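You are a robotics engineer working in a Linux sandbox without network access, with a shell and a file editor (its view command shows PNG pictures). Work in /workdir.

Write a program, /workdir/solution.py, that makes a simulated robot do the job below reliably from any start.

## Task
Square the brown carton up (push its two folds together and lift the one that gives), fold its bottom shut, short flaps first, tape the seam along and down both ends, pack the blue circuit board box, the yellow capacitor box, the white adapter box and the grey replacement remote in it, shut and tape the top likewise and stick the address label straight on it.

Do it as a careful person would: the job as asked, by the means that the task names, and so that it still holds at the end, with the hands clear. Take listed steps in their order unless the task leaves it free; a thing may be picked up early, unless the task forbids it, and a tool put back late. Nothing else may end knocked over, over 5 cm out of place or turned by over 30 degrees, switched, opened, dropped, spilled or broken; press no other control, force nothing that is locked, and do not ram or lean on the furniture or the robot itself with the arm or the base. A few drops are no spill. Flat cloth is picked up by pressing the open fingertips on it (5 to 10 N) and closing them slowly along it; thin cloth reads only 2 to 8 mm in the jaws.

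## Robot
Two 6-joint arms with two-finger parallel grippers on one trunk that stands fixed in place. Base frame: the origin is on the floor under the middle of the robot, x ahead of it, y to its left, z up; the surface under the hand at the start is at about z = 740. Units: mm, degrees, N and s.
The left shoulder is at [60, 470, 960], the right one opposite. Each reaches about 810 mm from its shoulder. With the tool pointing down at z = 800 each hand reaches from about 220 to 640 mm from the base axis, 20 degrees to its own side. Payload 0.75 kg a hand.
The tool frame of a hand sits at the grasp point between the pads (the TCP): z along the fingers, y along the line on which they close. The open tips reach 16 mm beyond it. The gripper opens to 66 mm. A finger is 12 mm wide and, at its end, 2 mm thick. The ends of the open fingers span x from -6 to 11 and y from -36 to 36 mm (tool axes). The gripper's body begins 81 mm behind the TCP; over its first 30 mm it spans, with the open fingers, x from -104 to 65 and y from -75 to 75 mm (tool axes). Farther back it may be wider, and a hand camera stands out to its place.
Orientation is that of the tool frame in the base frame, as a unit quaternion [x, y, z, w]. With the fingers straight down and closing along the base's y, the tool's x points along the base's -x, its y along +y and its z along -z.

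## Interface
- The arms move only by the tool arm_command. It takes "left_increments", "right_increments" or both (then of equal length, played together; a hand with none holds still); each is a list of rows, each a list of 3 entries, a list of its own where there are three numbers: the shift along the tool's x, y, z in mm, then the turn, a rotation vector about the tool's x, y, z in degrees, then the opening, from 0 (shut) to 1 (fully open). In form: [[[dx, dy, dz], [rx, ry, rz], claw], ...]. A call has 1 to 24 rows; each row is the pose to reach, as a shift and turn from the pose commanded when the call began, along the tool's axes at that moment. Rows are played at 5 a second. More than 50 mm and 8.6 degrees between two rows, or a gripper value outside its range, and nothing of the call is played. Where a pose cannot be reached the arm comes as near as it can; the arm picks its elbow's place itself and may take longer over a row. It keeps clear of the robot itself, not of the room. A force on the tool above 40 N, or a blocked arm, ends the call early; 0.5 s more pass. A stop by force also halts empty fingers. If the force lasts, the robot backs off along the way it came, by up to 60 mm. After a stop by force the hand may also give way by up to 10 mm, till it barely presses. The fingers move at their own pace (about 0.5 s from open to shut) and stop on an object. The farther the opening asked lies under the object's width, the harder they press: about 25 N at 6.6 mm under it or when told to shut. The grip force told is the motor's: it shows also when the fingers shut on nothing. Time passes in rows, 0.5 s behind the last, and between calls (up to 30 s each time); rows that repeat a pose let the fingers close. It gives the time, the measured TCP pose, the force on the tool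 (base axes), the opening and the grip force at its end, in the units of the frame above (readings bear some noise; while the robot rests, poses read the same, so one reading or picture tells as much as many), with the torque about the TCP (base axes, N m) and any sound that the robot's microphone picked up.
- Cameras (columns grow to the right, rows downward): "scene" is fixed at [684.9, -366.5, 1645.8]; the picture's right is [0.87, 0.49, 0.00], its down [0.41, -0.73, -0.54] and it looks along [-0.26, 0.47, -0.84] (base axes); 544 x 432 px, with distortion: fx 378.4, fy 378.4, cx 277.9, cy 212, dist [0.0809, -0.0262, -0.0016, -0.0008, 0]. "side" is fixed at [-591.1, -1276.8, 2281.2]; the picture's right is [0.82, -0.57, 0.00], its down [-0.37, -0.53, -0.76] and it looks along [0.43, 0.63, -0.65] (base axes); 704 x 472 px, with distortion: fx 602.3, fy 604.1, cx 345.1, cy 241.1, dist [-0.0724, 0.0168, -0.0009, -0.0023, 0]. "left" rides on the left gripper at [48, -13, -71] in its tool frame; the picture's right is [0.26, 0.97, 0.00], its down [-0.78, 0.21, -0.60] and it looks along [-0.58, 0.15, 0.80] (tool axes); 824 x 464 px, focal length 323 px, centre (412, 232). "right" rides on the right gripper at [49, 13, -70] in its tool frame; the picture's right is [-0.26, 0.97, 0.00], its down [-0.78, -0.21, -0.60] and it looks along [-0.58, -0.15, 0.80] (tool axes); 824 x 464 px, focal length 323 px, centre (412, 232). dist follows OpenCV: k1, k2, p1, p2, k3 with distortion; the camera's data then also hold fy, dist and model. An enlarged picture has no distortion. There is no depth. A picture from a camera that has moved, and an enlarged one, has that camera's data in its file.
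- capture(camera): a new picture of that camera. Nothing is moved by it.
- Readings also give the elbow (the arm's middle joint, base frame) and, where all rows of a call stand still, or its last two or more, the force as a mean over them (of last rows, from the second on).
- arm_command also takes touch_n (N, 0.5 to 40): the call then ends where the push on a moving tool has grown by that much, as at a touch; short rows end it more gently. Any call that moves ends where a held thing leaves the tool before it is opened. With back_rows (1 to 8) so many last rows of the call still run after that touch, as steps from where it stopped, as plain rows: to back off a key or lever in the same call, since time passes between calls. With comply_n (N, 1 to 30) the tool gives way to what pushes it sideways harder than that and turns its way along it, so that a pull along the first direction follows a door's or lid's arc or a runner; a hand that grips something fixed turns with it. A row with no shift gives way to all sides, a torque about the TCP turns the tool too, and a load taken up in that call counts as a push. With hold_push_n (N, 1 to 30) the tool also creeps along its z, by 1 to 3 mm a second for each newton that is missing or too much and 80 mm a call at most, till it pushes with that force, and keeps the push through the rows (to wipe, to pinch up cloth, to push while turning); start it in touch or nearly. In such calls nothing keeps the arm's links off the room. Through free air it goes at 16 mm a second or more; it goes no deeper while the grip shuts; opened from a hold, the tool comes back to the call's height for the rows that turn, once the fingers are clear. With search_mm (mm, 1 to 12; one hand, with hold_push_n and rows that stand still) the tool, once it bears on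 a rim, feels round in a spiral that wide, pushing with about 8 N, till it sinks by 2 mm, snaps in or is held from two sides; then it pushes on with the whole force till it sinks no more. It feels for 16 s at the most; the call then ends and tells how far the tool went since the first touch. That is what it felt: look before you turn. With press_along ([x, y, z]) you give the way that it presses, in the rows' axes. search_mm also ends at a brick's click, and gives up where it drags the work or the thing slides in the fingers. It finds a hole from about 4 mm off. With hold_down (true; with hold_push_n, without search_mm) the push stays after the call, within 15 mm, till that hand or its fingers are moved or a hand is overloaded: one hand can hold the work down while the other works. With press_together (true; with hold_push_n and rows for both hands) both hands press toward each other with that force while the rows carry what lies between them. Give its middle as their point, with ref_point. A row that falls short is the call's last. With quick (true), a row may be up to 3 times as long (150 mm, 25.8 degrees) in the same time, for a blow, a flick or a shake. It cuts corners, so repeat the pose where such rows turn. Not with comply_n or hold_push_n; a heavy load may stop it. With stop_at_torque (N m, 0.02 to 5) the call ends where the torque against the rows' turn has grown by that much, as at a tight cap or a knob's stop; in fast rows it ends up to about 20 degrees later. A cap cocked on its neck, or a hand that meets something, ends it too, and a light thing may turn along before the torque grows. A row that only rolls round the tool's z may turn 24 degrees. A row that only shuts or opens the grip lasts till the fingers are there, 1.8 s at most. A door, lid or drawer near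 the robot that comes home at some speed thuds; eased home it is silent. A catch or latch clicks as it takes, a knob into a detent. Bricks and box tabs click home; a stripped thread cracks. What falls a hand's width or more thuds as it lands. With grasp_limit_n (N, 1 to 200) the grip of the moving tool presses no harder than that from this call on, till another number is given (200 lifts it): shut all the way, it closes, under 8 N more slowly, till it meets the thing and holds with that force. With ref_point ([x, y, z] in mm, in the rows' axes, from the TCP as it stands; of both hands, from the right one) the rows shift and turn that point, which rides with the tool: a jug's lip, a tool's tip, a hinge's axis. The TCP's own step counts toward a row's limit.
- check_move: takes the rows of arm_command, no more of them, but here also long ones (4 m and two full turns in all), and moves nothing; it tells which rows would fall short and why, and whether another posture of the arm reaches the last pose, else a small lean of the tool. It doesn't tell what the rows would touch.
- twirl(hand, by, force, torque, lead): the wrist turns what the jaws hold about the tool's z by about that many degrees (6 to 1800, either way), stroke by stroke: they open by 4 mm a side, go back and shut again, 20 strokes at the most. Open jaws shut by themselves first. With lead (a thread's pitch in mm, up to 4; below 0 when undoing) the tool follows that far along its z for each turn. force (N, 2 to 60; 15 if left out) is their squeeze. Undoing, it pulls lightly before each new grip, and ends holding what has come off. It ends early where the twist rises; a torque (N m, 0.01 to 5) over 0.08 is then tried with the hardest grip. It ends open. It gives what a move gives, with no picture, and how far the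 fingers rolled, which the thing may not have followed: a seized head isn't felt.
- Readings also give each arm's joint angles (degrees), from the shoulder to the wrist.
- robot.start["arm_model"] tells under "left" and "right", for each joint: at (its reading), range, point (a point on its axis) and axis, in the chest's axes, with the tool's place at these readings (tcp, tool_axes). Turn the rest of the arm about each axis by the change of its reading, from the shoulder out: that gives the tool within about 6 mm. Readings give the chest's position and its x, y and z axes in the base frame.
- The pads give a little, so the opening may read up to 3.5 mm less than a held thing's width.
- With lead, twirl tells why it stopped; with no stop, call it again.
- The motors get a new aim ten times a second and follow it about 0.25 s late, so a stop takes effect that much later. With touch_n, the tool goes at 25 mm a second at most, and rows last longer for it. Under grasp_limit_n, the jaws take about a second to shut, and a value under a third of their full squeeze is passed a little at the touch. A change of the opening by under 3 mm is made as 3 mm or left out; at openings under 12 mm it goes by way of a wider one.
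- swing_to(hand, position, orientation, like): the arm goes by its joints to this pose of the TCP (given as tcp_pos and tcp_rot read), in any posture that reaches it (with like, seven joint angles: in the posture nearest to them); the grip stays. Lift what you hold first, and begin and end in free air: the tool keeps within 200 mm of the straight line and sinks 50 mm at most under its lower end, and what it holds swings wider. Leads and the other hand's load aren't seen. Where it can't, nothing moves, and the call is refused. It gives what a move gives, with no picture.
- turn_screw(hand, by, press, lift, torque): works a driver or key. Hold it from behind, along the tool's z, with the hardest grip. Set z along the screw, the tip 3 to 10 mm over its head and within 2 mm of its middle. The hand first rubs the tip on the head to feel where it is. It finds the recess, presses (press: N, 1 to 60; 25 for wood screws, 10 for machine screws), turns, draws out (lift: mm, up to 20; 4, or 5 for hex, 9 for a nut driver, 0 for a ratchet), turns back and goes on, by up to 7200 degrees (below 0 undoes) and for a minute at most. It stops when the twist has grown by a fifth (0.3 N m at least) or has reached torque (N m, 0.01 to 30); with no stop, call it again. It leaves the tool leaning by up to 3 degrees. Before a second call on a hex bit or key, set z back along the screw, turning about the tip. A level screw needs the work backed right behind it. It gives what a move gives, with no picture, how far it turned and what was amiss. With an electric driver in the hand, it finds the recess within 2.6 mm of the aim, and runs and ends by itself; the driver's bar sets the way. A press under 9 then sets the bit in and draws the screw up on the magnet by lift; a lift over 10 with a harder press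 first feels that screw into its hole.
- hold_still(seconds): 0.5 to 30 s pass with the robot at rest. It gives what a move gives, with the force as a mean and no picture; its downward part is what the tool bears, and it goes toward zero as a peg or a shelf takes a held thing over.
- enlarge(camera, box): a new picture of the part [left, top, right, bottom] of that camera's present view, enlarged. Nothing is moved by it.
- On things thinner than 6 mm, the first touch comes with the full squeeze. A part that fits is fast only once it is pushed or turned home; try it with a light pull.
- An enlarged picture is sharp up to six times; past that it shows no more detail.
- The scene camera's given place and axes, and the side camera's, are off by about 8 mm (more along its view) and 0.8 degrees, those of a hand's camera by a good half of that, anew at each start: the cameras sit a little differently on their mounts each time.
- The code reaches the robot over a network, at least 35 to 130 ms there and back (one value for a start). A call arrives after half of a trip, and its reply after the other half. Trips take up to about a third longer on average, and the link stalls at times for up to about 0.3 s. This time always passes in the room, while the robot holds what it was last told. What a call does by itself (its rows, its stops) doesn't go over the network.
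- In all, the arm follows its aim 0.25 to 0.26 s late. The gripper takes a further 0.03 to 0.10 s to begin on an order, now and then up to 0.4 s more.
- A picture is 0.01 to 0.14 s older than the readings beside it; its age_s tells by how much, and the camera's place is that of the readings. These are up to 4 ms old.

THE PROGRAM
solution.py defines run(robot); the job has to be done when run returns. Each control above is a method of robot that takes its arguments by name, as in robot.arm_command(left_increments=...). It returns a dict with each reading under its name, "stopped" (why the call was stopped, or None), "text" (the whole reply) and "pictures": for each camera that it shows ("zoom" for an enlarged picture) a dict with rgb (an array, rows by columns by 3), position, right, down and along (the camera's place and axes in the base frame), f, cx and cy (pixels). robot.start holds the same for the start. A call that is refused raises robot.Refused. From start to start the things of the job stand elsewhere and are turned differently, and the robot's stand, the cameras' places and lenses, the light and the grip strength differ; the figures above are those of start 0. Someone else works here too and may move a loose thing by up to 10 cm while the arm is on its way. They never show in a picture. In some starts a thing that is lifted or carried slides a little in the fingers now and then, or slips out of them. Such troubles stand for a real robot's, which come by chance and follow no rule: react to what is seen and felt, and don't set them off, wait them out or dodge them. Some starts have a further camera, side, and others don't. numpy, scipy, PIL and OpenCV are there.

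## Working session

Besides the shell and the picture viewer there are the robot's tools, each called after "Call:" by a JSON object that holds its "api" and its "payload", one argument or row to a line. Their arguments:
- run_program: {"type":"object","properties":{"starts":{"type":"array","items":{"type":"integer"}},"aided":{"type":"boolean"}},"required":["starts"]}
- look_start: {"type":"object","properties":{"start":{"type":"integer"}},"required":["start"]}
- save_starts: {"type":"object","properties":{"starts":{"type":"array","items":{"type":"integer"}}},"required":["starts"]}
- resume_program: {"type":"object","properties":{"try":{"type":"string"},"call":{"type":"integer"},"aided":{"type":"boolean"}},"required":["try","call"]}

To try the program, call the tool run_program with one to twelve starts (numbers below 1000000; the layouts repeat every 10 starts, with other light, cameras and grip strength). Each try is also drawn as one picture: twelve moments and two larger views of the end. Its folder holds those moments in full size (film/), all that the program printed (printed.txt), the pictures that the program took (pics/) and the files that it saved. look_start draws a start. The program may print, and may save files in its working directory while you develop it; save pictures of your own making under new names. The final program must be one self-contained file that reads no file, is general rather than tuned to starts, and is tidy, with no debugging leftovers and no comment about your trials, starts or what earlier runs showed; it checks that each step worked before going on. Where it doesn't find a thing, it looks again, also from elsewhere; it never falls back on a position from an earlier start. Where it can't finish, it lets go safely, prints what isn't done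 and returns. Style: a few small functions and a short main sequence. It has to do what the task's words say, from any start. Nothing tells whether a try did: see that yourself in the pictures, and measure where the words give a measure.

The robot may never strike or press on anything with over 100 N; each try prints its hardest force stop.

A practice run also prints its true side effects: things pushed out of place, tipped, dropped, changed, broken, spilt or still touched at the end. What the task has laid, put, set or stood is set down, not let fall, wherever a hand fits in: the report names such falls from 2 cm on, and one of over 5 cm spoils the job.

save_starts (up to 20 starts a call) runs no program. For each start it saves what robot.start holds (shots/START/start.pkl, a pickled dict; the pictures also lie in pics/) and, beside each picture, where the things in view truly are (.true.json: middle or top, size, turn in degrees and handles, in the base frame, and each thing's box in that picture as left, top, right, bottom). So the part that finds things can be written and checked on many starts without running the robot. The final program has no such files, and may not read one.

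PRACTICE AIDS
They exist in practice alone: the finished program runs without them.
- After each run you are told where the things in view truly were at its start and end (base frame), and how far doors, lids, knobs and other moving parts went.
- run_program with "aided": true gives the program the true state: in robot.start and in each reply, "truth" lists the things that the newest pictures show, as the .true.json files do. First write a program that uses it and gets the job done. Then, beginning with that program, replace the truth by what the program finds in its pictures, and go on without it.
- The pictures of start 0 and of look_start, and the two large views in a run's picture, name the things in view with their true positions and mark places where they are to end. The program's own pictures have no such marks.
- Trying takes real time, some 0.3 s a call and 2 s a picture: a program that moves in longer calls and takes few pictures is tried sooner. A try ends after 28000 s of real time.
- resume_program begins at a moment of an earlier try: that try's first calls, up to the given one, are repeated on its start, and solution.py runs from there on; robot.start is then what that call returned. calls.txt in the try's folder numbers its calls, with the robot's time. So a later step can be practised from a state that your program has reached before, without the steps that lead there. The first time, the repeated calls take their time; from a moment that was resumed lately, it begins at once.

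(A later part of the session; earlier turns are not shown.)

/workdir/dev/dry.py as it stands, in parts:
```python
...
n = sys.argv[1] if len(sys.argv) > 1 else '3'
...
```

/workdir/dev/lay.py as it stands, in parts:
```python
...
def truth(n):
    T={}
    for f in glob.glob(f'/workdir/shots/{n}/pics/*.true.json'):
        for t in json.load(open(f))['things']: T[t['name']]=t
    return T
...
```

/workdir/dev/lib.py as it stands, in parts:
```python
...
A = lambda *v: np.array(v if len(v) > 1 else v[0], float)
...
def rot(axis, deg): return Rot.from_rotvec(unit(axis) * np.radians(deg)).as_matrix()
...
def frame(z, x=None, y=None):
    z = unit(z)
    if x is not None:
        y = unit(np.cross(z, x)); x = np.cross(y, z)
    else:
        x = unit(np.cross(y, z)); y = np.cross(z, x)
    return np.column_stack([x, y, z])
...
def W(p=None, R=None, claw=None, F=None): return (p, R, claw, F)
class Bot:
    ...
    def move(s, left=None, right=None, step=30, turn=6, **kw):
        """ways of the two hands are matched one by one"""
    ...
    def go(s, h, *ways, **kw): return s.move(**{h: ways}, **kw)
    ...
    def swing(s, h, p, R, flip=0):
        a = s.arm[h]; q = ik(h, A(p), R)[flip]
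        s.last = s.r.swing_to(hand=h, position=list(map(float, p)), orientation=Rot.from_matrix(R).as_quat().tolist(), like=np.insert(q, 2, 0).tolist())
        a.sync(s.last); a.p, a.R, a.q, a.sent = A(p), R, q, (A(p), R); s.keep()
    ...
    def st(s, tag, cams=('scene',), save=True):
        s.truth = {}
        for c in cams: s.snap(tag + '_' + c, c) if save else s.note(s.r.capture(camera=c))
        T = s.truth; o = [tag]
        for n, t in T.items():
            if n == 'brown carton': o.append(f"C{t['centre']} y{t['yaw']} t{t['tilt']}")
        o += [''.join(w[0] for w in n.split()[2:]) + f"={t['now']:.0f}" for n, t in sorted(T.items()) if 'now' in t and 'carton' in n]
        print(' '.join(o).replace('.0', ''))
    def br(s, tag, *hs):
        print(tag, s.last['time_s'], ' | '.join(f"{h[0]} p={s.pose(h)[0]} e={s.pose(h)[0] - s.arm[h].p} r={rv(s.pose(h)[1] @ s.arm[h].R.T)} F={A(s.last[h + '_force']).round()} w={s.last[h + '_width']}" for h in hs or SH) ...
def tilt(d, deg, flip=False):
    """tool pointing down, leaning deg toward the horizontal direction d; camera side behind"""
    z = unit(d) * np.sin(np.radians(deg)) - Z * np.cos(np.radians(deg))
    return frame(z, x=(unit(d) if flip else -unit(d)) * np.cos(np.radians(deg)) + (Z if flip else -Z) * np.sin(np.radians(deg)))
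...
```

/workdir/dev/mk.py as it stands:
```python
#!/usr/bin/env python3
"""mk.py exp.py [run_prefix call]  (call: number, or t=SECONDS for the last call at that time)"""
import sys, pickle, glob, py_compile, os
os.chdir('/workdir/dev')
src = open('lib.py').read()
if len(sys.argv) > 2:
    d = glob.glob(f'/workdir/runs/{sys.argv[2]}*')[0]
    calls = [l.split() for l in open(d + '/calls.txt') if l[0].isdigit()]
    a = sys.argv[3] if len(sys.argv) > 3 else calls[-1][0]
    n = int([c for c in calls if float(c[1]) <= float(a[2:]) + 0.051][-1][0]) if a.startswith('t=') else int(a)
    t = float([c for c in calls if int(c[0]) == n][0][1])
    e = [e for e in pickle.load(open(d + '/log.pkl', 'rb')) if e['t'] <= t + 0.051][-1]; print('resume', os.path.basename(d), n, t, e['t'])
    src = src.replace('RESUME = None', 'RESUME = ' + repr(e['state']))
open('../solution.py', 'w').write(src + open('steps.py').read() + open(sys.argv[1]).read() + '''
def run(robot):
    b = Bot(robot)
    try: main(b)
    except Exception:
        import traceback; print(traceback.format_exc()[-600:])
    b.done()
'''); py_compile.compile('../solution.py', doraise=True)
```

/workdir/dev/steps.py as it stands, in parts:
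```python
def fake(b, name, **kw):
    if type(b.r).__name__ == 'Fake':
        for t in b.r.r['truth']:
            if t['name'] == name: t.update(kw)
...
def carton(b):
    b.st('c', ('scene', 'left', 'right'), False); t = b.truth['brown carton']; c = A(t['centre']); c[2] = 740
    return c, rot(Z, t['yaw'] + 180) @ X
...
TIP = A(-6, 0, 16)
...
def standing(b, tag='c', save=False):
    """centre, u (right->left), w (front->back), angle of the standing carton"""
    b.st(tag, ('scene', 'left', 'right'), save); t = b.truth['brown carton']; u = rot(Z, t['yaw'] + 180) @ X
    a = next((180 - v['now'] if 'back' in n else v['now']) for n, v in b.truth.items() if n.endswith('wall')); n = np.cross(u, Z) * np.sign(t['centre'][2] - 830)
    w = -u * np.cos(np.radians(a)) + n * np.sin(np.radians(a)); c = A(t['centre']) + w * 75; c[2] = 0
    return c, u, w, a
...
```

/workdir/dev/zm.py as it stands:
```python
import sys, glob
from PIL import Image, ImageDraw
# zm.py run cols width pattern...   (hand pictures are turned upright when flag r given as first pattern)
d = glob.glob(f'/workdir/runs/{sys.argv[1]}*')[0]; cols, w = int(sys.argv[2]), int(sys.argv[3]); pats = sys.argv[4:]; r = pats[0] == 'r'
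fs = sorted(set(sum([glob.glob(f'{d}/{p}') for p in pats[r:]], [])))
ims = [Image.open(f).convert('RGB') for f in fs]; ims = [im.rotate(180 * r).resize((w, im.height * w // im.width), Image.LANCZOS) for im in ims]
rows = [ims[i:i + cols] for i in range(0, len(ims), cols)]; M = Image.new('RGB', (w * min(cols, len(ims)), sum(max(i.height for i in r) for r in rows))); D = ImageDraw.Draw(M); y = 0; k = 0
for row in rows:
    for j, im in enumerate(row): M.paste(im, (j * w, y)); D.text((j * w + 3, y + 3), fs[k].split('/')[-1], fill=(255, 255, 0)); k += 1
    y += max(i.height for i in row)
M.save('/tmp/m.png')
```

View /workdir/start0/pics/000_scene.png

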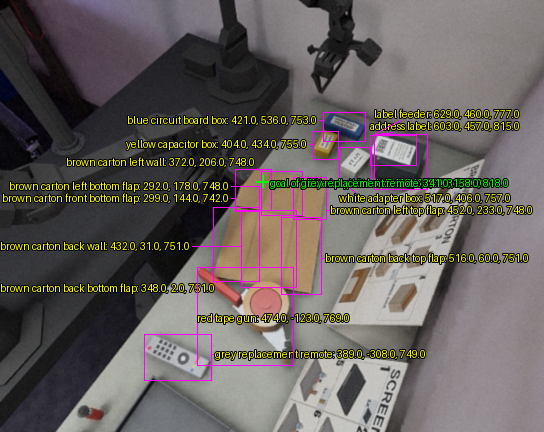

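```bash
cd /workdir; ls runs; ls runs/023_start3 runs/023_start3/film; cat runs/023_start3/printed.txt; cat runs/022_start3/printed.txt; cat shots/0/pics/*scene.true.json | head -c 5000
```

```text
002_start9
003_start9
004_start9
005_start9
006_start9
007_start8
008_start3
008_start8
009_start3
010_start3
011_start3
012_start3
013_start3
014_start3
015_start1
015_start2
015_start5
016_start3
017_start3
018_start3
019_start3
020_start3
021_start3
022_start3
023_start3
runs/023_start3:
00_in_scene.png
01_a60_scene.png
02_a90_scene.png
03_a120_scene.png
04_a143_scene.png
05_sq_scene.png
06_sq_left.png
07_sq_right.png
calls.txt
film
film.png
log.pkl
pics
printed.txt
solution.py

runs/023_start3/film:
00_0s.png
01_10s.png
02_23s.png
03_35s.png
04_51s.png
05_66s.png
06_70s.png
07_80s.png
08_85s.png
09_90s.png
10_114s.png
11_114s.png
c C[344, 179, 866] y-103 t90 bbf=1 btf=0 bw=150 fbf=0 lbf=0 lw=30 rbf=0 rtf=1 rw=30
in C[338, 178, 866] y-100 t90 bbf=1 bw=150 fbf=0 lbf=1 ltf=-1 lw=30 rbf=0 rtf=1 rw=30
a60 82.5 l p=[405.3 226.3 872.1] e=[0.2 1.6 0.1] r=[ 0.5 -0.2 -0.2] F=[-7.  2.  4.] w=36.0 | r p=[400.3 -66.9 872. ] e=[-0.6  0.3  0. ] r=[-0.3 -0.1  0.1] F=[-7. -3.  3.] w=35.7
a60 C[380, 157, 867] y-100 t91 bw=150 fbf=0 ftf=1 lbf=1 ltf=-1 lw=30 rbf=0 rtf=1 rw=30
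a90 84.9 l p=[442.1 183.5 872.3] e=[0.2 2.4 0.3] r=[ 0.2 -0.1 -0. ] F=[-7.  6.  4.] w=36.3 | r p=[439.6 -84.4 872.5] e=[ 1.5 -3.3  0.5] r=[-0.2 -0.2 -0.1] F=[-8. -4.  3.] w=36.0
a90 C[420, 116, 868] y-97 t91 bbf=1 bw=152 fbf=0 lbf=1 ltf=-1 lw=28 rbf=0 rtf=1 rw=28
a120 87.4 l p=[446.1 159.9 872.8] e=[4.6 7.  0.8] r=[ 0.1 -0.1  0.6] F=[-6. 10.  4.] w=36.0 | r p=[444.1 -59.3 872.3] e=[ 5.6 -6.4  0.3] r=[-0.3 -0.5 -0.7] F=[ -6. -10.   4.] w=36.3
a120 C[430, 117, 867] y-92 t90 bbf=1 bw=162 fbf=0 lbf=1 ltf=-1 lw=18 rbf=0 rtf=0 rw=18
a143 89.8 l p=[465.3 159.1 871.9] e=[24.2 31.7 -0.1] r=[ 0.5 -0.1  4.1] F=[-7. 36.  5.] w=36.3 | r p=[468.  -58.3 871.3] e=[ 29.1 -30.9  -0.7] r=[-0.7  0.2 -4.3] F=[ -8. -36.   7.] w=36.9
a143 C[452, 116, 866] y-89 t90 bbf=1 bw=168 fbf=0 lbf=1 ltf=-1 lw=12 rbf=0 rtf=-3 rw=12
STOP 92.5 stopped in row 7 (right hand): the held thing left the tool; the commanded pose is now the measured one
sq C[429, 114, 868] y-94 t88 bbf=1 bw=161 fbf=0 lbf=1 ltf=-1 lw=19 rbf=0 rtf=-1 rw=19
(array([448.3,  41.5,   0. ]), array([0.1, 1. , 0. ]), array([ 0.3, -1. ,  0. ]), 18.9)
sq2 C[429, 114, 867] y-94 t88 bbf=1 bw=161 fbf=0 lbf=1 ltf=-1 lw=19 rbf=0 rtf=-1 rw=19
(array([448.3,  41.5,   0. ]), array([0.1, 1. , 0. ]), array([ 0.3, -1. ,  0. ]), 18.9)
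s C[421, 206, 742] y-83 t0 bbf=0 btf=0 bw=178 fbf=0 ftf=0 lbf=0 lw=2 rw=2
lift [471.0, -159.0, 910.0] -1.0 19 [829.0, 991.0] tool c [ 38.4 -13.6  46. ] F [  0.7  -0.1 -10. ] w 21.6 []
over [19.0, -155.0, 902.0] 21.0 16 [830.0, 973.0] tool c [ 30.8 -13.   43.8] F [ 6.3 -5.3 -2.8] w 21.6 []
down [15.0, -159.0, 861.0] 21.0 1 [829.0, 893.0] tool c [ 40.9 -10.5  30.3] F [-3.4 -2.5 14.7] w 21.6 []
parked [15.0, -158.0, 862.0] 21.0 0 [833.0, 891.0] tool c [-17.3 -12.7 104. ] F [ 0.5  0.9 -6.1] w 52.8 []
c C[421, 206, 742] y-83 t0 bbf=0 bw=178 fbf=0 lbf=0 lw=2 rbf=-0 rw=2
c C[450, 139, 742] y-88 t0 bbf=0 bw=178 fbf=0 ftf=0 lbf=0 ltf=0 lw=2 rbf=0
dn 35.5 l p=[445.3 270.4 757.5] e=[-0.2  1.5  0.5] r=[-0.  -0.1 -0. ] F=[1. 1. 8.] w=53.1 | r p=[ 456.9 -141.3  753.3] e=[-2.8 -2.8 -3. ] r=[-0.5  0.4 -0.3] F=[-2. -2.  6.] w=52.8
push 37.2 l p=[445.2 258.8 758. ] e=[-0.6 -0.1  1. ] r=[ 0.5 -0.6 -2.2] F=[-8. 24.  6.] w=53.1 | r p=[ 457.  -127.8  757. ] e=[-2.3  0.7  0.7] r=[-0.2 -0.2  1.9] F=[ -9. -29.   2.] w=52.5
lift 39.8 l p=[446.  258.5 758.2] e=[ 0.2 -0.4  1.2] r=[ 0.4 -0.7 -2.3] F=[-9. 26.  7.] w=53.1 | r p=[ 459.3 -124.4  799.7] e=[ 0.1 -0.9 -1.6] r=[-1.  -0.2  2.3] F=[ -0. -24.  -3.] w=52.5
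lift C[453, 142, 754] y-88 t7 bbf=0 bw=178 fbf=0 lbf=0 ltf=0 lw=2 rbf=0 rtf=0 rw=2
up 46.2 l p=[447.7 264.9 759.3] e=[2.  1.4 3. ] r=[ 0.1 -0.5 -0.1] F=[0. 5. 8.] w=52.8 | r p=[451.9   7.6 895.3] e=[-2.7  0.8  3.4] r=[ 0.2 -0.6  0.5] F=[ -8. -12.   1.] w=52.5
up C[455, 143, 745] y-88 t1 bbf=0 bw=94 fbf=0 lbf=0 ltf=0 lw=86 rbf=0 rtf=0 rw=86
rel C[453, 143, 742] y-89 t0 bw=150 fbf=0 ftf=1 lbf=0 ltf=0 lw=30 rbf=0 rtf=0 rw=30
c C[453, 143, 742] y-89 t0 btf=0 bw=150 fbf=0 ftf=1 lbf=0 ltf=0 lw=30 rbf=0 rtf=0 rw=30
pinch 61.1 l p=[359.1  66.  825.2] e=[-0.2 -1.   1.3] r=[ 0.5  0.1 -0.3] F=[-1.  4.  4.] w=3.0
pinch C[447, 156, 755] y-89 t7 bbf=-10 btf=0 bw=164 fbf=0 ftf=2 lbf=0 lw=16 rbf=0 rtf=1 rw=16
hang C[355, 181, 867] y-103 t87 bbf=-2 btf=0 bw=154 fbf=0 lbf=0 lw=26 rbf=0 rtf=1 rw=26
set C[342, 178, 867] y-103 t90 bbf=1 btf=0 bw=149 fbf=0 lbf=0 lw=31 rbf=0 rtf=1 rw=31
stood C[342, 179, 866] y-103 t90 bbf=1 btf=0 bw=149 fbf=0 lbf=0 lw=31 rbf=0 rtf=1 rw=31
{'name': 'brown carton', 'centre': [342.0, 179.0, 866.0], 'size': [220.0, 101.0, 4.0], 'yaw': -103.0, 'tilt': 90, 'foot_top_z': [816.0, 917.0]} {'name': 'brown carton left wall', 'centre': [393.0, 215.0, 866.0], 'moves': 'turns', 'axis': [0.0, 0.0, 1.0], 'pivot': [415.0, 143.0, 866.0], 'now': 31.1, 'shut_open': [90.0, 0.0]}
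{"time_s": 0.0, "things": [{"name": "brown carton", "centre": [383.0, 173.0, 742.0], "size": [220.0, 101.0, 4.0], "yaw": -71.0, "tilt": 0, "foot_top_z": [740.0, 743.0]}, {"name": "blue circuit board box", "centre": [421.0, 536.0, 753.0], "size": [125.0, 55.0, 26.0], "yaw": 1.0, "tilt": 0, "foot_top_z": [740.0, 766.0], "box": [323, 112, 365, 141]}, {"name": "brown carton inside", "top": [341.0, 158.0, 818.0], "size": [208.0, 138.0], "yaw": -71.0}, {"name": "yellow capacitor box", "centre": [404.0, 434.0, 755.0], "size": [85.0, 50.0, 30.0], "yaw": -85.0, "tilt": 0, "foot_top_z": [740.0, 770.0], "box": [313, 131, 338, 159]}, {"name": "white adapter box", "centre": [517.0, 406.0, 757.0], "size": [90.0, 52.0, 34.0], "yaw": -98.0, "tilt": 0, "foot_top_z": [740.0, 774.0], "box": [339, 147, 371, 180]}, {"name": "grey replacement remote", "centre": [389.0, -308.0, 749.0], "size": [150.0, 42.0, 19.0], "yaw": -174.0, "tilt": 0, "foot_top_z": [740.0, 759.0], "box": [144, 334, 211, 380]}, {"name": "address label", "centre": [603.0, 457.0, 815.0], "size": [76.0, 114.0, 0.0], "yaw": -85.0, "tilt": 0, "foot_top_z": [814.0, 816.0], "box": [370, 135, 416, 165]}, {"name": "brown carton back bottom flap", "centre": [348.0, 2.0, 751.0], "handles": [[332.0, -41.0, 751.0]], "moves": "turns", "axis": [0.32, -0.95, 0.0], "pivot": [384.0, 14.0, 751.0], "now": 0.0, "shut_open": [90.0, 0.0], "box": [213, 207, 259, 281]}, {"name": "brown carton back wall", "centre": [432.0, 31.0, 751.0], "moves": "turns", "axis": [-0.95, -0.32, 0.0], "pivot": [468.0, -73.0, 749.0], "now": 178.0, "shut_open": [90.0, 0.0], "box": [241, 210, 296, 287]}, {"name": "brown carton front bottom flap", "centre": [299.0, 144.0, 742.0], "handles": [[260.0, 168.0, 742.0]], "moves": "turns", "axis": [-0.32, 0.95, 0.0], "pivot": [336.0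, 156.0, 742.0], "now": 0.0, "shut_open": [90.0, 0.0], "box": [235, 186, 259, 211]}, {"name": "brown carton left bottom flap", "centre": [292.0, 178.0, 748.0], "handles": [[271.0, 146.0, 749.0]], "moves": "turns", "axis": [0.32, -0.95, 0.03], "pivot": [328.0, 191.0, 748.0], "now": 0.0, "shut_open": [90.0, 0.0], "box": [235, 169, 271, 210]}, {"name": "brown carton left wall", "centre": [372.0, 206.0, 748.0], "moves": "turns", "axis": [-0.95, -0.32, 0.0], "pivot": [396.0, 135.0, 749.0], "now": 2.0, "shut_open": [90.0, 0.0], "box": [261, 171, 302, 215]}, {"name": "red tape gun", "centre": [474.0, -123.0, 769.0], "size": [307.0, 125.0, 58.0], "yaw": -7.0, "tilt": 0, "foot_top_z": [740.0, 798.0], "handles": [[379.0, -129.0, 769.0]], "box": [197, 267, 293, 365]}, {"name": "brown carton back top flap", "centre": [516.0, 60.0, 751.0], "handles": [[544.0, 69.0, 751.0]], "moves": "turns", "axis": [-0.32, 0.95, 0.0], "pivot": [480.0, 47.0, 751.0], "now": 0.0, "shut_open": [90.0, 0.0], "box": [281, 217, 321, 294]}, {"name": "brown carton left top flap", "centre": [452.0, 233.0, 748.0], "handles": [[481.0, 243.0, 748.0]], "moves": "turns", "axis": [-0.32, 0.95, -0.03], "pivot": [416.0, 221.0, 748.0], "now": 0.0, "shut_open": [90.0, 0.0], "box": [293, 177, 326, 219]}, {"name": "label feeder", "centre": [629.0, 460.0, 777.0], "size": [120.0, 118.0, 75.0], "yaw": -85.0, "tilt": 0, "foot_top_z": [740.0, 815.0], "box": [374, 134, 427, 189]}]}
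```

```bash
cd /workdir/dev; cat > e7.py <<'E'
def pull(b, to=146, u1=100, c1=A(430, 50, 0)):
    fake(b, 'brown carton', centre=[342, 179, 866], yaw=-103); fake(b, 'brown carton left wall', now=31); fake(b, 'brown carton back wall', now=149); fake(b, 'brown carton right wall', now=31)
    c, u, w, a0 = standing(b); az = np.degrees(np.arctan2(u[1], u[0])); S = 22
    def ends(c, az, a, claw, back=0, z=972):
        u = rot(Z, az) @ X; n = np.cross(u, Z); w = -u * np.cos(np.radians(a)) + n * np.sin(np.radians(a)); o = []
        for s in (1, -1):
            R = tilt(-u * s, 42); o.append(W(c + s * (75 * w + (110 - S) * u) + Z * z - R[:, 2] * back, R, claw))
        return o
    l, r = ends(c, az, a0, 0.7, 75)
    b.go('left', W(l[0] + A(0, 60, 0), l[1], 0.7)); b.swing('right', r[0], r[1]); b.move([l], [r])
    l, r = ends(c, az, a0, 0.7); b.move([l], [r], step=15); b.st('in', ('scene', 'left', 'right'))
    b.move([W(claw=0)], [W(claw=0)]); b.br('pinch'); b.st('pinch', save=False)
    for lo, hi in ((a0, 60), (60, 90), (90, 120), (120, 135), (135, to)):
        k = lambda a: np.clip((a - a0) / (90 - a0), 0, 1)
        L, R = zip(*[ends(c + (c1 - c) * k(a), az + (u1 - az) * k(a), a, 0) for a in np.linspace(lo, hi, 7)[1:]])
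        b.move(L, R); b.br(f'a{hi}'); b.st(f'a{hi}', save=hi in (90, to))
    L, R = zip(*[ends(c1, u1, a, 0) for a in np.linspace(to, 90, 12)[1:]]); b.move(L, R); b.st('back', save=False)
    b.move([W(claw=1)], [W(claw=1)]); l, r = ends(c1, u1, 90, 1, 90); b.move([l], [r])
    print(standing(b, 'sq', True)); b.r.hold_still(seconds=20); print(standing(b, 'sq2'))
def main(b):
    pull(b)
E
./mk.py e7.py 022 && ./dry.py 3
```

```text
resume 022_start3 65 70.2 69.9

dry done 13 calls 18.0 s
```

Call:
{"api": "resume_program", "payload": {
  "try": "022_start3",
  "call": 65,
  "aided": true
}}

```text
start 3: the program ran to its end; ended at 115 s after 33 calls; force stops 0; side effects: so carton is still touched; so gun is still touched; picture: runs/024_start3/film.png
truly, at the start (base frame, mm): brown carton middle [421.0, 206.0, 742.0], turned -83.0 degrees; blue circuit board box middle [353.0, 543.0, 753.0], turned 30.0 degrees; brown carton inside top [376.0, 201.0, 818.0], turned -83.0 degrees; yellow capacitor box middle [340.0, 414.0, 755.0], turned -103.0 degrees; white adapter box middle [496.0, 416.0, 757.0], turned -49.0 degrees; grey replacement remote middle [451.0, -303.0, 749.0], turned -15.0 degrees; address label middle [614.0, 496.0, 815.0], turned -73.0 degrees; brown carton back bottom flap middle [350.0, 47.0, 751.0], turned to 0.0 degrees (shut 90.0, open 0.0); brown carton back wall middle [438.0, 58.0, 751.0], turned to 178.0 degrees (shut 90.0, open 0.0); brown carton right wall middle [442.0, 23.0, 744.0], turned to 2.0 degrees (shut 90.0, open 0.0); brown carton front bottom flap middle [332.0, 196.0, 742.0], turned to 0.0 degrees (shut 90.0, open 0.0); brown carton left bottom flap middle [332.0, 231.0, 748.0], turned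 to 0.0 degrees (shut 90.0, open 0.0); red tape gun middle [466.0, -152.0, 769.0], turned 0.0 degrees; brown carton back top flap middle [526.0, 68.0, 751.0], turned to 0.0 degrees (shut 90.0, open 0.0); brown carton left wall middle [417.0, 241.0, 748.0], turned to 2.0 degrees (shut 90.0, open 0.0); brown carton front top flap middle [509.0, 217.0, 742.0], turned to 0.0 degrees (shut 90.0, open 0.0)
truly, at the end (base frame, mm): brown carton middle [253.0, 229.0, 808.0], turned -112.0 degrees; blue circuit board box middle [353.0, 543.0, 753.0], turned 30.0 degrees; brown carton inside top [258.0, 227.0, 897.0], turned -112.0 degrees; yellow capacitor box middle [340.0, 414.0, 755.0], turned -103.0 degrees; white adapter box middle [496.0, 416.0, 757.0], turned -49.0 degrees; grey replacement remote middle [451.0, -303.0, 749.0], turned -15.0 degrees; address label middle [614.0, 496.0, 815.0], turned -73.0 degrees; brown carton left top flap middle [352.0, 233.0, 789.0], turned to -1.1 degrees (shut 90.0, open 0.0); brown carton left wall middle [285.0, 260.0, 835.0], turned to 22.1 degrees (shut 90.0, open 0.0); brown carton back top flap middle [300.0, 60.0, 810.0], turned to 0.3 degrees (shut 90.0, open 0.0); brown carton left bottom flap middle [219.0, 287.0, 882.0], turned to 0.0 degrees (shut 90.0, open 0.0); brown carton back wall middle [231.0, 88.0, 859.0], turned to 157.9 degrees (shut 90.0, open 0.0); brown carton front top flap middle [323.0, 200.0, 761.0], turned to 1.8 degrees (shut 90.0, open 0.0); brown carton right top flap middle [265.0, 29.0, 786.0], turned to 0.7 degrees (shut 90.0, open 0.0); carton leaflet middle [724.0, 163.0, 873.0], turned -87.0 degrees; brown carton right wall middle [199.0, 56.0, 832.0], turned to 22.1 degrees (shut 90.0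, open 0.0)
truly, parts that move: brown carton back bottom flap turns from 90 (shut) to 0 (open) degrees: 0 at the start, 0 to 1.5 on the way, 1.4 at the end; brown carton back wall turns from 90 (shut) to 0 (open) degrees: 178 at the start, 149.2 to 178 on the way, 157.9 at the end; brown carton right wall turns from 90 (shut) to 0 (open) degrees: 2 at the start, 2 to 30.8 on the way, 22.1 at the end; brown carton front bottom flap turns from 90 (shut) to 0 (open) degrees: 0 at the start, 0 to 0.1 on the way, 0.1 at the end; brown carton left bottom flap turns from 90 (shut) to 0 (open) degrees: 0 at the start, 0 to 0 on the way, 0 at the end; brown carton back top flap turns from 90 (shut) to 0 (open) degrees: 0 at the start, 0 to 0.4 on the way, 0.3 at the end; brown carton left wall turns from 90 (shut) to 0 (open) degrees: 2 at the start, 2 to 30.8 on the way, 22.1 at the end; brown carton front top flap turns from 90 (shut) to 0 (open) degrees: 0 at the start, 0 to 1.8 on the way, 1.8 at the end
c C[344, 179, 866] y-103 t90 bbf=1 btf=0 bw=150 fbf=0 lbf=0 lw=30 rbf=0 rtf=1 rw=30
in C[253, 229, 809] y-112 t33 bbf=1 btf=0 bw=158 ftf=2 ltf=-1 lw=22 rbf=-0 rtf=1 rw=22
pinch 78.2 l p=[409.1 121.2 972.8] e=[ 0.9 -0.3  0.8] r=[ 0.1 -0.1 -0. ] F=[-0.  1.  2.] w=0.0 | r p=[324.2  92.6 973.7] e=[-0.  -0.7  1.7] r=[-0.2 -0.4 -0. ] F=[ -4. -11.  -2.] w=0.0
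pinch C[253, 229, 809] y-112 t33 bbf=1 btf=0 bw=158 ftf=2 ltf=-1 lw=22 rbf=-0 rtf=1 rw=22
a60 80.1 l p=[462.6 127.8 973. ] e=[-1.7  0.3  1. ] r=[ 0.2 -0.1 -0.4] F=[-8.  5. -1.] w=0.0 | r p=[332.3  29.4 970.4] e=[ 0.6 -0.6 -1.6] r=[ 0.1 -0.2 -0.1] F=[ 6.  8. -1.] w=0.0
a60 C[253, 229, 809] y-112 t33 bbf=1 btf=0 bw=158 ftf=2 ltf=-1 lw=22 rbf=-0 rtf=1 rw=22
a90 81.9 l p=[488.  150.  971.1] e=[-0.6  0.3 -0.9] r=[ 0.4 -0.2 -0.3] F=[11. -4. -2.] w=0.0 | r p=[370.6 -50.2 972.4] e=[-0.8 -0.5  0.4] r=[-0.2 -0.1  0. ] F=[-8. -6. -0.] w=0.0
a90 C[253, 229, 809] y-112 t33 bbf=1 btf=0 bw=158 ftf=2 ltf=-1 lw=22 rtf=1 rw=22
a120 83.9 l p=[472.6 184.  971.4] e=[ 0.4 -0.9 -0.6] r=[0.2 0.1 0. ] F=[10. -4. -1.] w=0.0 | r p=[387.8 -86.3 971.5] e=[-0.  -1.4 -0.5] r=[-0.2 -0.3  0.2] F=[ 6.  6. -1.] w=0.0
a120 C[253, 229, 809] y-112 t33 btf=0 bw=158 ftf=2 lbf=0 ltf=-1 lw=22 rtf=1 rw=22
a135 85.7 l p=[457.4 198.8 971.5] e=[-0.3  0.7 -0.5] r=[ 0.3  0.  -0.3] F=[10. -4.  0.] w=0.0 | r p=[401.9 -98.6 972.3] e=[-0.4 -0.5  0.3] r=[-0.  -0.3  0.2] F=[-8. -5. -2.] w=0.0
a135 C[253, 229, 809] y-112 t33 btf=0 bw=158 ftf=2 lbf=0 ltf=-1 lw=22 rtf=1 rw=22
a146 87.6 l p=[445.6 205.2 971.5] e=[ 0.4  0.  -0.5] r=[ 0.2 -0.  -0.4] F=[ 8. -4. -0.] w=0.0 | r p=[ 414.6 -106.2  972.8] e=[-0.2 -1.   0.8] r=[ 0.  -0.2  0.3] F=[-8. -5. -2.] w=0.0
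a146 C[253, 229, 809] y-112 t33 bbf=1 btf=0 bw=158 fbf=0 ftf=2 lbf=0 ltf=-1 lw=22 rtf=1
back C[253, 229, 809] y-112 t33 bbf=1 btf=0 bw=158 ftf=2 ltf=-1 lw=22 rtf=1 rw=22
sq C[253, 229, 808] y-112 t33 btf=0 bw=158 ftf=2 lbf=0 ltf=-1 lw=22 rtf=1 rw=22
(array([200.8, 175.1,   0. ]), array([0.4, 0.9, 0. ]), array([-0.7, -0.7, -0. ]), 22.1)
sq2 C[253, 229, 808] y-112 t33 btf=0 bw=158 ftf=2 lbf=0 ltf=-1 lw=22 rtf=1 rw=22
(array([200.8, 175.1,   0. ]), array([0.4, 0.9, 0. ]), array([-0.7, -0.7, -0. ]), 22.1)
```

```bash
cd /workdir/dev; ls ../runs/024_start3/film; cat ../runs/024_start3/calls.txt | tail -36 | head -12; python3 zm.py 024 3 440 'film/0[5-9]*' 00_in_scene.png
```

```text
00_70s.png
01_70s.png
02_77s.png
03_78s.png
04_80s.png
05_82s.png
06_86s.png
07_88s.png
08_91s.png
09_93s.png
10_114s.png
11_115s.png
63 69.9 s arm_command
64 70.0 s capture
65 70.2 s capture
66 70.3 s capture
67 70.4 s capture
68 70.4 s capture
69 72.6 s arm_command
70 74.0 s swing_to
71 74.9 s arm_command
72 76.6 s arm_command
73 76.7 s capture
74 76.8 s capture
```

View /tmp/m.png

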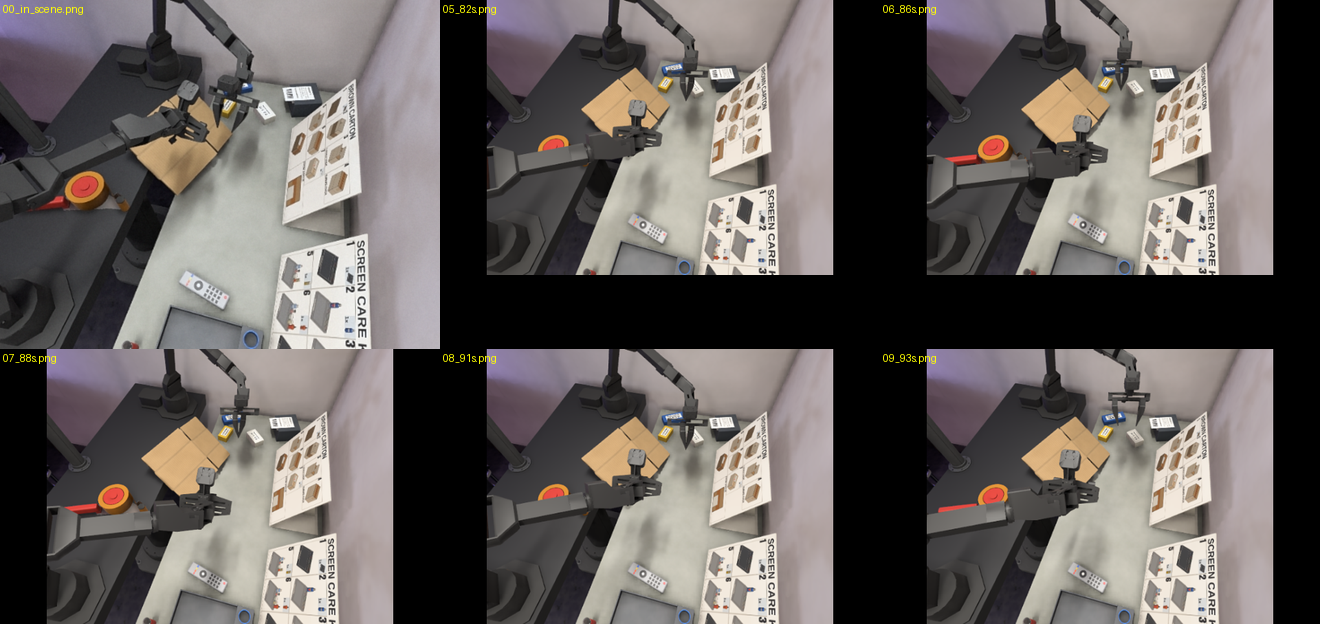

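```bash
cd /workdir/dev; sed -n 38,56p ../runs/022_start3/calls.txt | tr '\n' ';'; cat > e8.py <<'E'
def wall(b, tag, save=False):
    b.st(tag, ('scene', 'left', 'right'), save)
    return next((180 - v['now'] if 'back' in n else v['now']) for n, v in b.truth.items() if n.endswith('wall'))
def overfold(b, tos=(125, 140, 150)):
    c, u = carton(b); D = 33
    def lp(t, back, F): R = tilt(-u, t); return W(c + u * (110 + back) + Z * 12 * np.sin(np.radians(t)) - R @ TIP, R, 0.8, F)
    def vb(a, F=None, back=0, c=c):
        r = np.radians(a); p = np.radians(max(a / 2, 28)); g = np.clip(2 * D * np.sin(r / 2) + (6 if a < 75 else 0), 46, 66)
        z = u * np.cos(p) - Z * np.sin(p); up = u * np.sin(p) + Z * np.cos(p)
        tipA = c - u * 112 + Z * 2 + (150 - D) * (-u * np.cos(r) + Z * np.sin(r))
        return W(tipA + up * g / 2 - z * (16 + back), frame(z, y=up * SG), g / 66, F)
    l = lp(30, 12, None); r = vb(30, back=70)
    b.go('right', W(b.R.p + Z * 30)); b.swing('right', r[0] + Z * 30, r[1]); b.move([W(l[0] + Z * 30, l[1], 0.8)], [r])
    b.move([lp(30, 8, -Z * 3), lp(30, 1, -Z * 3)], [vb(30, back=25), vb(30)], step=8); b.st('in')
    aa = range(35, 81, 5)
    b.move([lp(np.interp(a, (30, 70), (30, 40)), 1, -Z * 3) for a in aa], [vb(a, -Z * np.interp(a, (65, 80), (0, 10))) for a in aa]); b.br('80'); b.st('80')
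    b.go('left', W(b.L.p + u * 20 + Z * 5), W(b.L.p + u * 100 + Z * 120)); b.st('free', save=False)
    a0 = 80
    for to in tos:
        b.go('right', *[vb(a, -Z * np.interp(a, (100, 120), (10, 0))) for a in np.arange(a0 + 5, to + 1, 5)]); b.br(f'a{to}', 'right'); b.st(f'a{to}')
        a0 = to - 60; b.go('right', *[vb(a) for a in np.arange(to - 5, a0 - 1, -5)], vb(a0, back=30)); print('rest', wall(b, 'rest'))
        if to != tos[-1]:
            c2, _ = carton(b); c[:] = c2; a0 = wall(b, 'r'); b.go('right', vb(a0, back=30)); b.go('right', vb(a0, -Z * 10), step=8)
    b.go('right', W(b.R.p + Z * 60 - u * 40)); b.r.hold_still(seconds=20); print('later', wall(b, 'later', True))
SG = 1
def main(b):
    overfold(b, (146,))
E
./mk.py e8.py 022 t=53 && ./dry.py 3; sed -i 's/^SG = 1/SG = -1/' e8.py; ./mk.py e8.py 022 t=53 && ./dry.py 3
```

```text
38 37.2 s arm_command;39 39.8 s arm_command;40 39.9 s capture;41 40.0 s capture;42 45.4 s arm_command;43 46.2 s arm_command;44 46.3 s capture;45 46.3 s capture;46 51.0 s arm_command;47 53.0 s arm_command;48 53.1 s capture;49 53.4 s capture;50 53.8 s capture;51 53.9 s capture;52 54.0 s capture;53 57.2 s swing_to;54 60.0 s arm_command;55 61.1 s arm_command;56 61.2 s capture;resume 022_start3 47 53.0 53.0
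  File "<string>", line 272, in run
  File "<string>", line 268, in main
  File "<string>", line 261, in overfold
  File "<string>", line 110, in go
  File "<string>", line 92, in move
  File "<string>", line 61, in order
Exception: UNREACHABLE right [431.1 124.  885.7] z=[-0.1  0.6 -0.8] []
dry done 6 calls 8.4 s
resume 022_start3 47 53.0 53.0
JUMP right [ 40.9  47.7  68.8  68.9  48.7 171.7] [  42.2   48.4   65.  -116.8  -48.6   -1.7]
  !! call 5 right to [433.8  74.7 873.2] reach 561 j5min 48 margin 3 q [  45.   52.   56. -129.  -51.   12.]
  File "<string>", line 272, in run
  File "<string>", line 268, in main
  File "<string>", line 261, in overfold
  File "<string>", line 110, in go
  File "<string>", line 92, in move
  File "<string>", line 61, in order
Exception: UNREACHABLE right [431.1 124.  885.7] z=[-0.1  0.6 -0.8] []
dry done 6 calls 8.4 s
```

```bash
cd /workdir/dev; cat > e8.py <<'E'
def wall(b, tag, save=False):
    b.st(tag, ('scene', 'left', 'right'), save)
    return next((180 - v['now'] if 'back' in n else v['now']) for n, v in b.truth.items() if n.endswith('wall'))
def overfold(b, to=146):
    fake(b, 'brown carton', centre=[453, 143, 742], yaw=-89)
    c0, u = carton(b); D = 33; c1 = A(440, 0, 740)
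    cc = lambda a: c0 + (c1 - c0) * np.clip((a - 30) / 45, 0, 1)
    def lp(a, t, back, F): R = tilt(-u, t); return W(cc(a) + u * (110 + back) + Z * 12 * np.sin(np.radians(t)) - R @ TIP, R, 0.8, F)
    def vb(a, F=None, back=0, c=None):
        r = np.radians(a); p = np.radians(np.clip(a / 2, 28, 55)); g = np.clip(2 * D * np.sin(r / 2) + (6 if a < 75 else 0), 46, 66)
        z = u * np.cos(p) - Z * np.sin(p); up = u * np.sin(p) + Z * np.cos(p)
        tipA = (cc(a) if c is None else c) - u * 112 + Z * 2 + (150 - D) * (-u * np.cos(r) + Z * np.sin(r))
        return W(tipA + up * g / 2 - z * (16 + back), frame(z, y=up), g / 66, F)
    l = lp(30, 30, 12, None); r = vb(30, back=70)
    b.go('right', W(b.R.p + Z * 30)); b.swing('right', r[0] + Z * 30, r[1]); b.move([W(l[0] + Z * 30, l[1], 0.8)], [r])
    b.move([lp(30, 30, 8, -Z * 3), lp(30, 30, 1, -Z * 3)], [vb(30, back=25), vb(30)], step=8); b.st('in')
    aa = np.arange(32.5, 81, 2.5)
    b.move([lp(a, np.interp(a, (30, 70), (30, 40)), 1, -Z * 2) for a in aa], [vb(a, -Z * np.interp(a, (70, 80), (0, 10))) for a in aa]); b.br('80'); b.st('80')
    b.go('left', W(b.L.p + u * 20 + Z * 5), W(b.L.p + u * 150 + Z * 120)); b.st('free', save=False)
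    for lo, hi in ((85, 115), (118, to)):
        b.go('right', *[vb(a, -Z * np.interp(a, (100, 120), (10, 0))) for a in np.linspace(lo, hi, 7)]); b.br(f'a{hi}', 'right'); b.st(f'a{hi}')
    b.go('right', *[vb(a, c=c1) for a in np.arange(to - 5, 74, -5)], vb(75, back=40)); print('rest', wall(b, 'rest'))
    b.go('right', W(b.R.p + Z * 60 - u * 40)); b.r.hold_still(seconds=20); print('later', wall(b, 'later', True))
def main(b):
    overfold(b)
E
./mk.py e8.py 022 47 && ./dry.py 3
```

```text
resume 022_start3 47 53.0 53.0

dry done 10 calls 19.4 s
```

Call:
{"api": "resume_program", "payload": {
  "try": "022_start3",
  "call": 47,
  "aided": true
}}

```text
start 3: the program ran to its end; ended at 96 s after 25 calls; force stops 1, the hardest at 40 N; side effects: so gun is still touched; picture: runs/025_start3/film.png
truly, at the start (base frame, mm): brown carton middle [421.0, 206.0, 742.0], turned -83.0 degrees; blue circuit board box middle [353.0, 543.0, 753.0], turned 30.0 degrees; brown carton inside top [376.0, 201.0, 818.0], turned -83.0 degrees; yellow capacitor box middle [340.0, 414.0, 755.0], turned -103.0 degrees; white adapter box middle [496.0, 416.0, 757.0], turned -49.0 degrees; grey replacement remote middle [451.0, -303.0, 749.0], turned -15.0 degrees; address label middle [614.0, 496.0, 815.0], turned -73.0 degrees; brown carton back bottom flap middle [350.0, 47.0, 751.0], turned to 0.0 degrees (shut 90.0, open 0.0); brown carton back wall middle [438.0, 58.0, 751.0], turned to 178.0 degrees (shut 90.0, open 0.0); brown carton right wall middle [442.0, 23.0, 744.0], turned to 2.0 degrees (shut 90.0, open 0.0); brown carton front bottom flap middle [332.0, 196.0, 742.0], turned to 0.0 degrees (shut 90.0, open 0.0); brown carton left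 bottom flap middle [332.0, 231.0, 748.0], turned to 0.0 degrees (shut 90.0, open 0.0); red tape gun middle [466.0, -152.0, 769.0], turned 0.0 degrees; brown carton back top flap middle [526.0, 68.0, 751.0], turned to 0.0 degrees (shut 90.0, open 0.0); brown carton left wall middle [417.0, 241.0, 748.0], turned to 2.0 degrees (shut 90.0, open 0.0); brown carton front top flap middle [509.0, 217.0, 742.0], turned to 0.0 degrees (shut 90.0, open 0.0)
truly, at the end (base frame, mm): brown carton middle [452.0, 127.0, 742.0], turned -88.0 degrees; blue circuit board box middle [353.0, 543.0, 753.0], turned 30.0 degrees; brown carton inside top [407.0, 125.0, 818.0], turned -88.0 degrees; yellow capacitor box middle [340.0, 414.0, 755.0], turned -103.0 degrees; white adapter box middle [496.0, 416.0, 757.0], turned -49.0 degrees; grey replacement remote middle [451.0, -303.0, 749.0], turned -15.0 degrees; address label middle [614.0, 496.0, 815.0], turned -73.0 degrees; label feeder middle [638.0, 504.0, 777.0], turned -73.0 degrees; brown carton left wall middle [451.0, 174.0, 784.0], turned to 31.0 degrees (shut 90.0, open 0.0); brown carton left top flap middle [535.0, 176.0, 784.0], turned to 0.0 degrees (shut 90.0, open 0.0); brown carton right wall middle [457.0, -48.0, 781.0], turned to 31.0 degrees (shut 90.0, open 0.0); brown carton left bottom flap middle [366.0, 171.0, 784.0], turned to 0.0 degrees (shut 90.0, open 0.0); brown carton back wall middle [456.0, -2.0, 823.0], turned to 149.0 degrees (shut 90.0, open 0.0); brown carton right bottom flap middle [372.0, -51.0, 781.0], turned to 0.0 degrees (shut 90.0, open 0.0); brown carton right top flap middle [542.0, -46.0, 781.0], turned to 0.0 degrees (shut 90.0, open 0.0); brown carton back bottom flap middle [367.0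, -4.0, 823.0], turned to 0.0 degrees (shut 90.0, open 0.0)
truly, parts that move: brown carton back bottom flap turns from 90 (shut) to 0 (open) degrees: 0 at the start, 0 to 0 on the way, 0 at the end; brown carton back wall turns from 90 (shut) to 0 (open) degrees: 178 at the start, 93.7 to 178 on the way, 149 at the end; brown carton right wall turns from 90 (shut) to 0 (open) degrees: 2 at the start, 2 to 86.3 on the way, 31 at the end; brown carton front bottom flap turns from 90 (shut) to 0 (open) degrees: 0 at the start, 0 to 0.1 on the way, 0.1 at the end; brown carton left bottom flap turns from 90 (shut) to 0 (open) degrees: 0 at the start, 0 to 0 on the way, 0 at the end; brown carton back top flap turns from 90 (shut) to 0 (open) degrees: 0 at the start, 0 to 0 on the way, 0 at the end; brown carton left wall turns from 90 (shut) to 0 (open) degrees: 2 at the start, 2 to 86.3 on the way, 31 at the end; brown carton front top flap turns from 90 (shut) to 0 (open) degrees: 0 at the start, 0 to 0.7 on the way, 0.7 at the end
c C[453, 143, 742] y-89 t0 bbf=0 btf=0 bw=150 fbf=0 ftf=1 lbf=0 ltf=0 lw=30 rbf=0 rtf=0 rw=30
in btf=0 bw=152 fbf=0 ftf=1 lbf=0 ltf=0 lw=28 rbf=0 rtf=0 rw=28
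STOP 62.5 stopped in row 7 (left hand): the force on the tool passed its limit at 40 N (the readings are from after the stop); the commanded pose is now the mea
80 62.5 l p=[454.4 247.2 758.6] e=[0. 0. 0.] r=[0. 0. 0.] F=[-0. -3.  1.] w=52.8 | r p=[ 458.2 -101.6  851.1] e=[0. 0. 0.] r=[0. 0. 0.] F=[-7. -5.  2.] w=45.6
80 bbf=0 btf=0 bw=145 ftf=1 lbf=0 ltf=0 lw=35 rbf=0 rtf=0 rw=35
free bbf=0 btf=0 bw=146 lbf=0 ltf=0 lw=34 rbf=0 rtf=0 rw=34
a115 67.2 r p=[443.6 -47.8 883.1] e=[2.7 1.1 6. ] r=[ 0.2 -0.8  0.1] F=[-8. -7.  1.] w=55.8
a115 bbf=0 btf=0 bw=148 fbf=0 ftf=1 lw=32 rbf=0 rtf=0 rw=32
a146 69.6 r p=[446.7   4.8 850.8] e=[ 6.7  3.1 12.2] r=[ 0.6 -1.3 -0.2] F=[-5. -5.  2.] w=61.8
a146 bbf=0 btf=0 bw=148 fbf=0 ftf=1 lbf=0 lw=32 rbf=0 rtf=0 rw=32
rest C[452, 127, 742] y-88 t0 bbf=0 btf=0 bw=149 lbf=0 ltf=0 lw=31 rbf=0 rtf=0 rw=31
rest 31.0
later C[452, 127, 742] y-88 t0 bbf=0 bw=149 lbf=0 ltf=0 lw=31 rbf=0 rtf=0 rw=31
later 31.0
```

```bash
cd /workdir/dev; python3 zm.py 025 3 440 '0[0-2]*scene.png' 'film/0[2-4]*'
```

```text
(no output)
```

View /tmp/m.png

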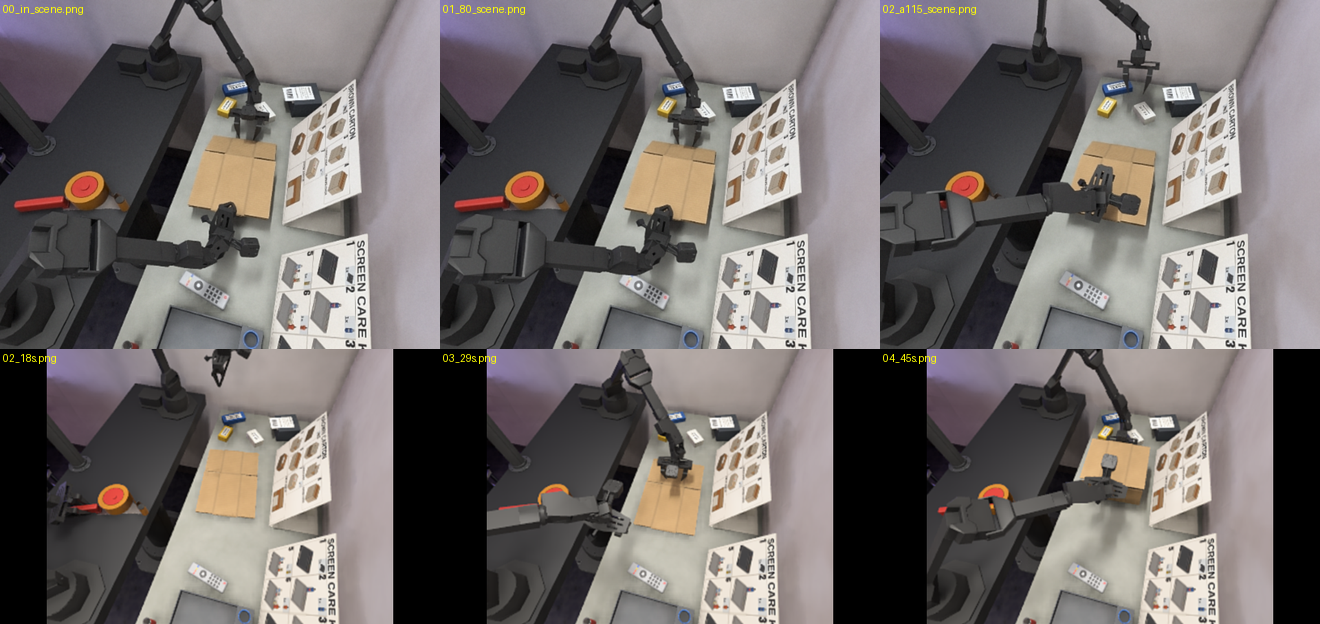

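```bash
cd /workdir/dev; python3 - <<'E'
s=open('e8.py').read()
a=s.index("    def vb("); b_=s.index("    l = lp(30")
s=s[:a]+'''    def vb(a, F=None, back=0, c=None):
        r = np.radians(a); p = np.radians(55); g = 66; D = np.interp(a, (55, 80), (22, 37)); e = max(r, p)
        z = u * np.cos(p) - Z * np.sin(p); up = u * np.sin(p) + Z * np.cos(p)
        f = (cc(a) if c is None else c) - u * 112 + Z * 2 + 150 * (-u * np.cos(r) + Z * np.sin(r))
        tipA = f + D * (u * np.cos(e) - Z * np.sin(e))
        return W(tipA + up * g / 2 - z * 16 + (Z * 0.8 - u * 0.6) * back, frame(z, y=up), g / 66, F)
'''+s[b_:]
s=s.replace("[vb(30, back=25), vb(30)]","[W(vb(30)[0] - u * 20, r[1], 1), vb(30)]")
open('e8.py','w').write(s)
E
./mk.py e8.py 022 47 && ./dry.py 3
```

```text
resume 022_start3 47 53.0 53.0

dry done 10 calls 19.6 s
```

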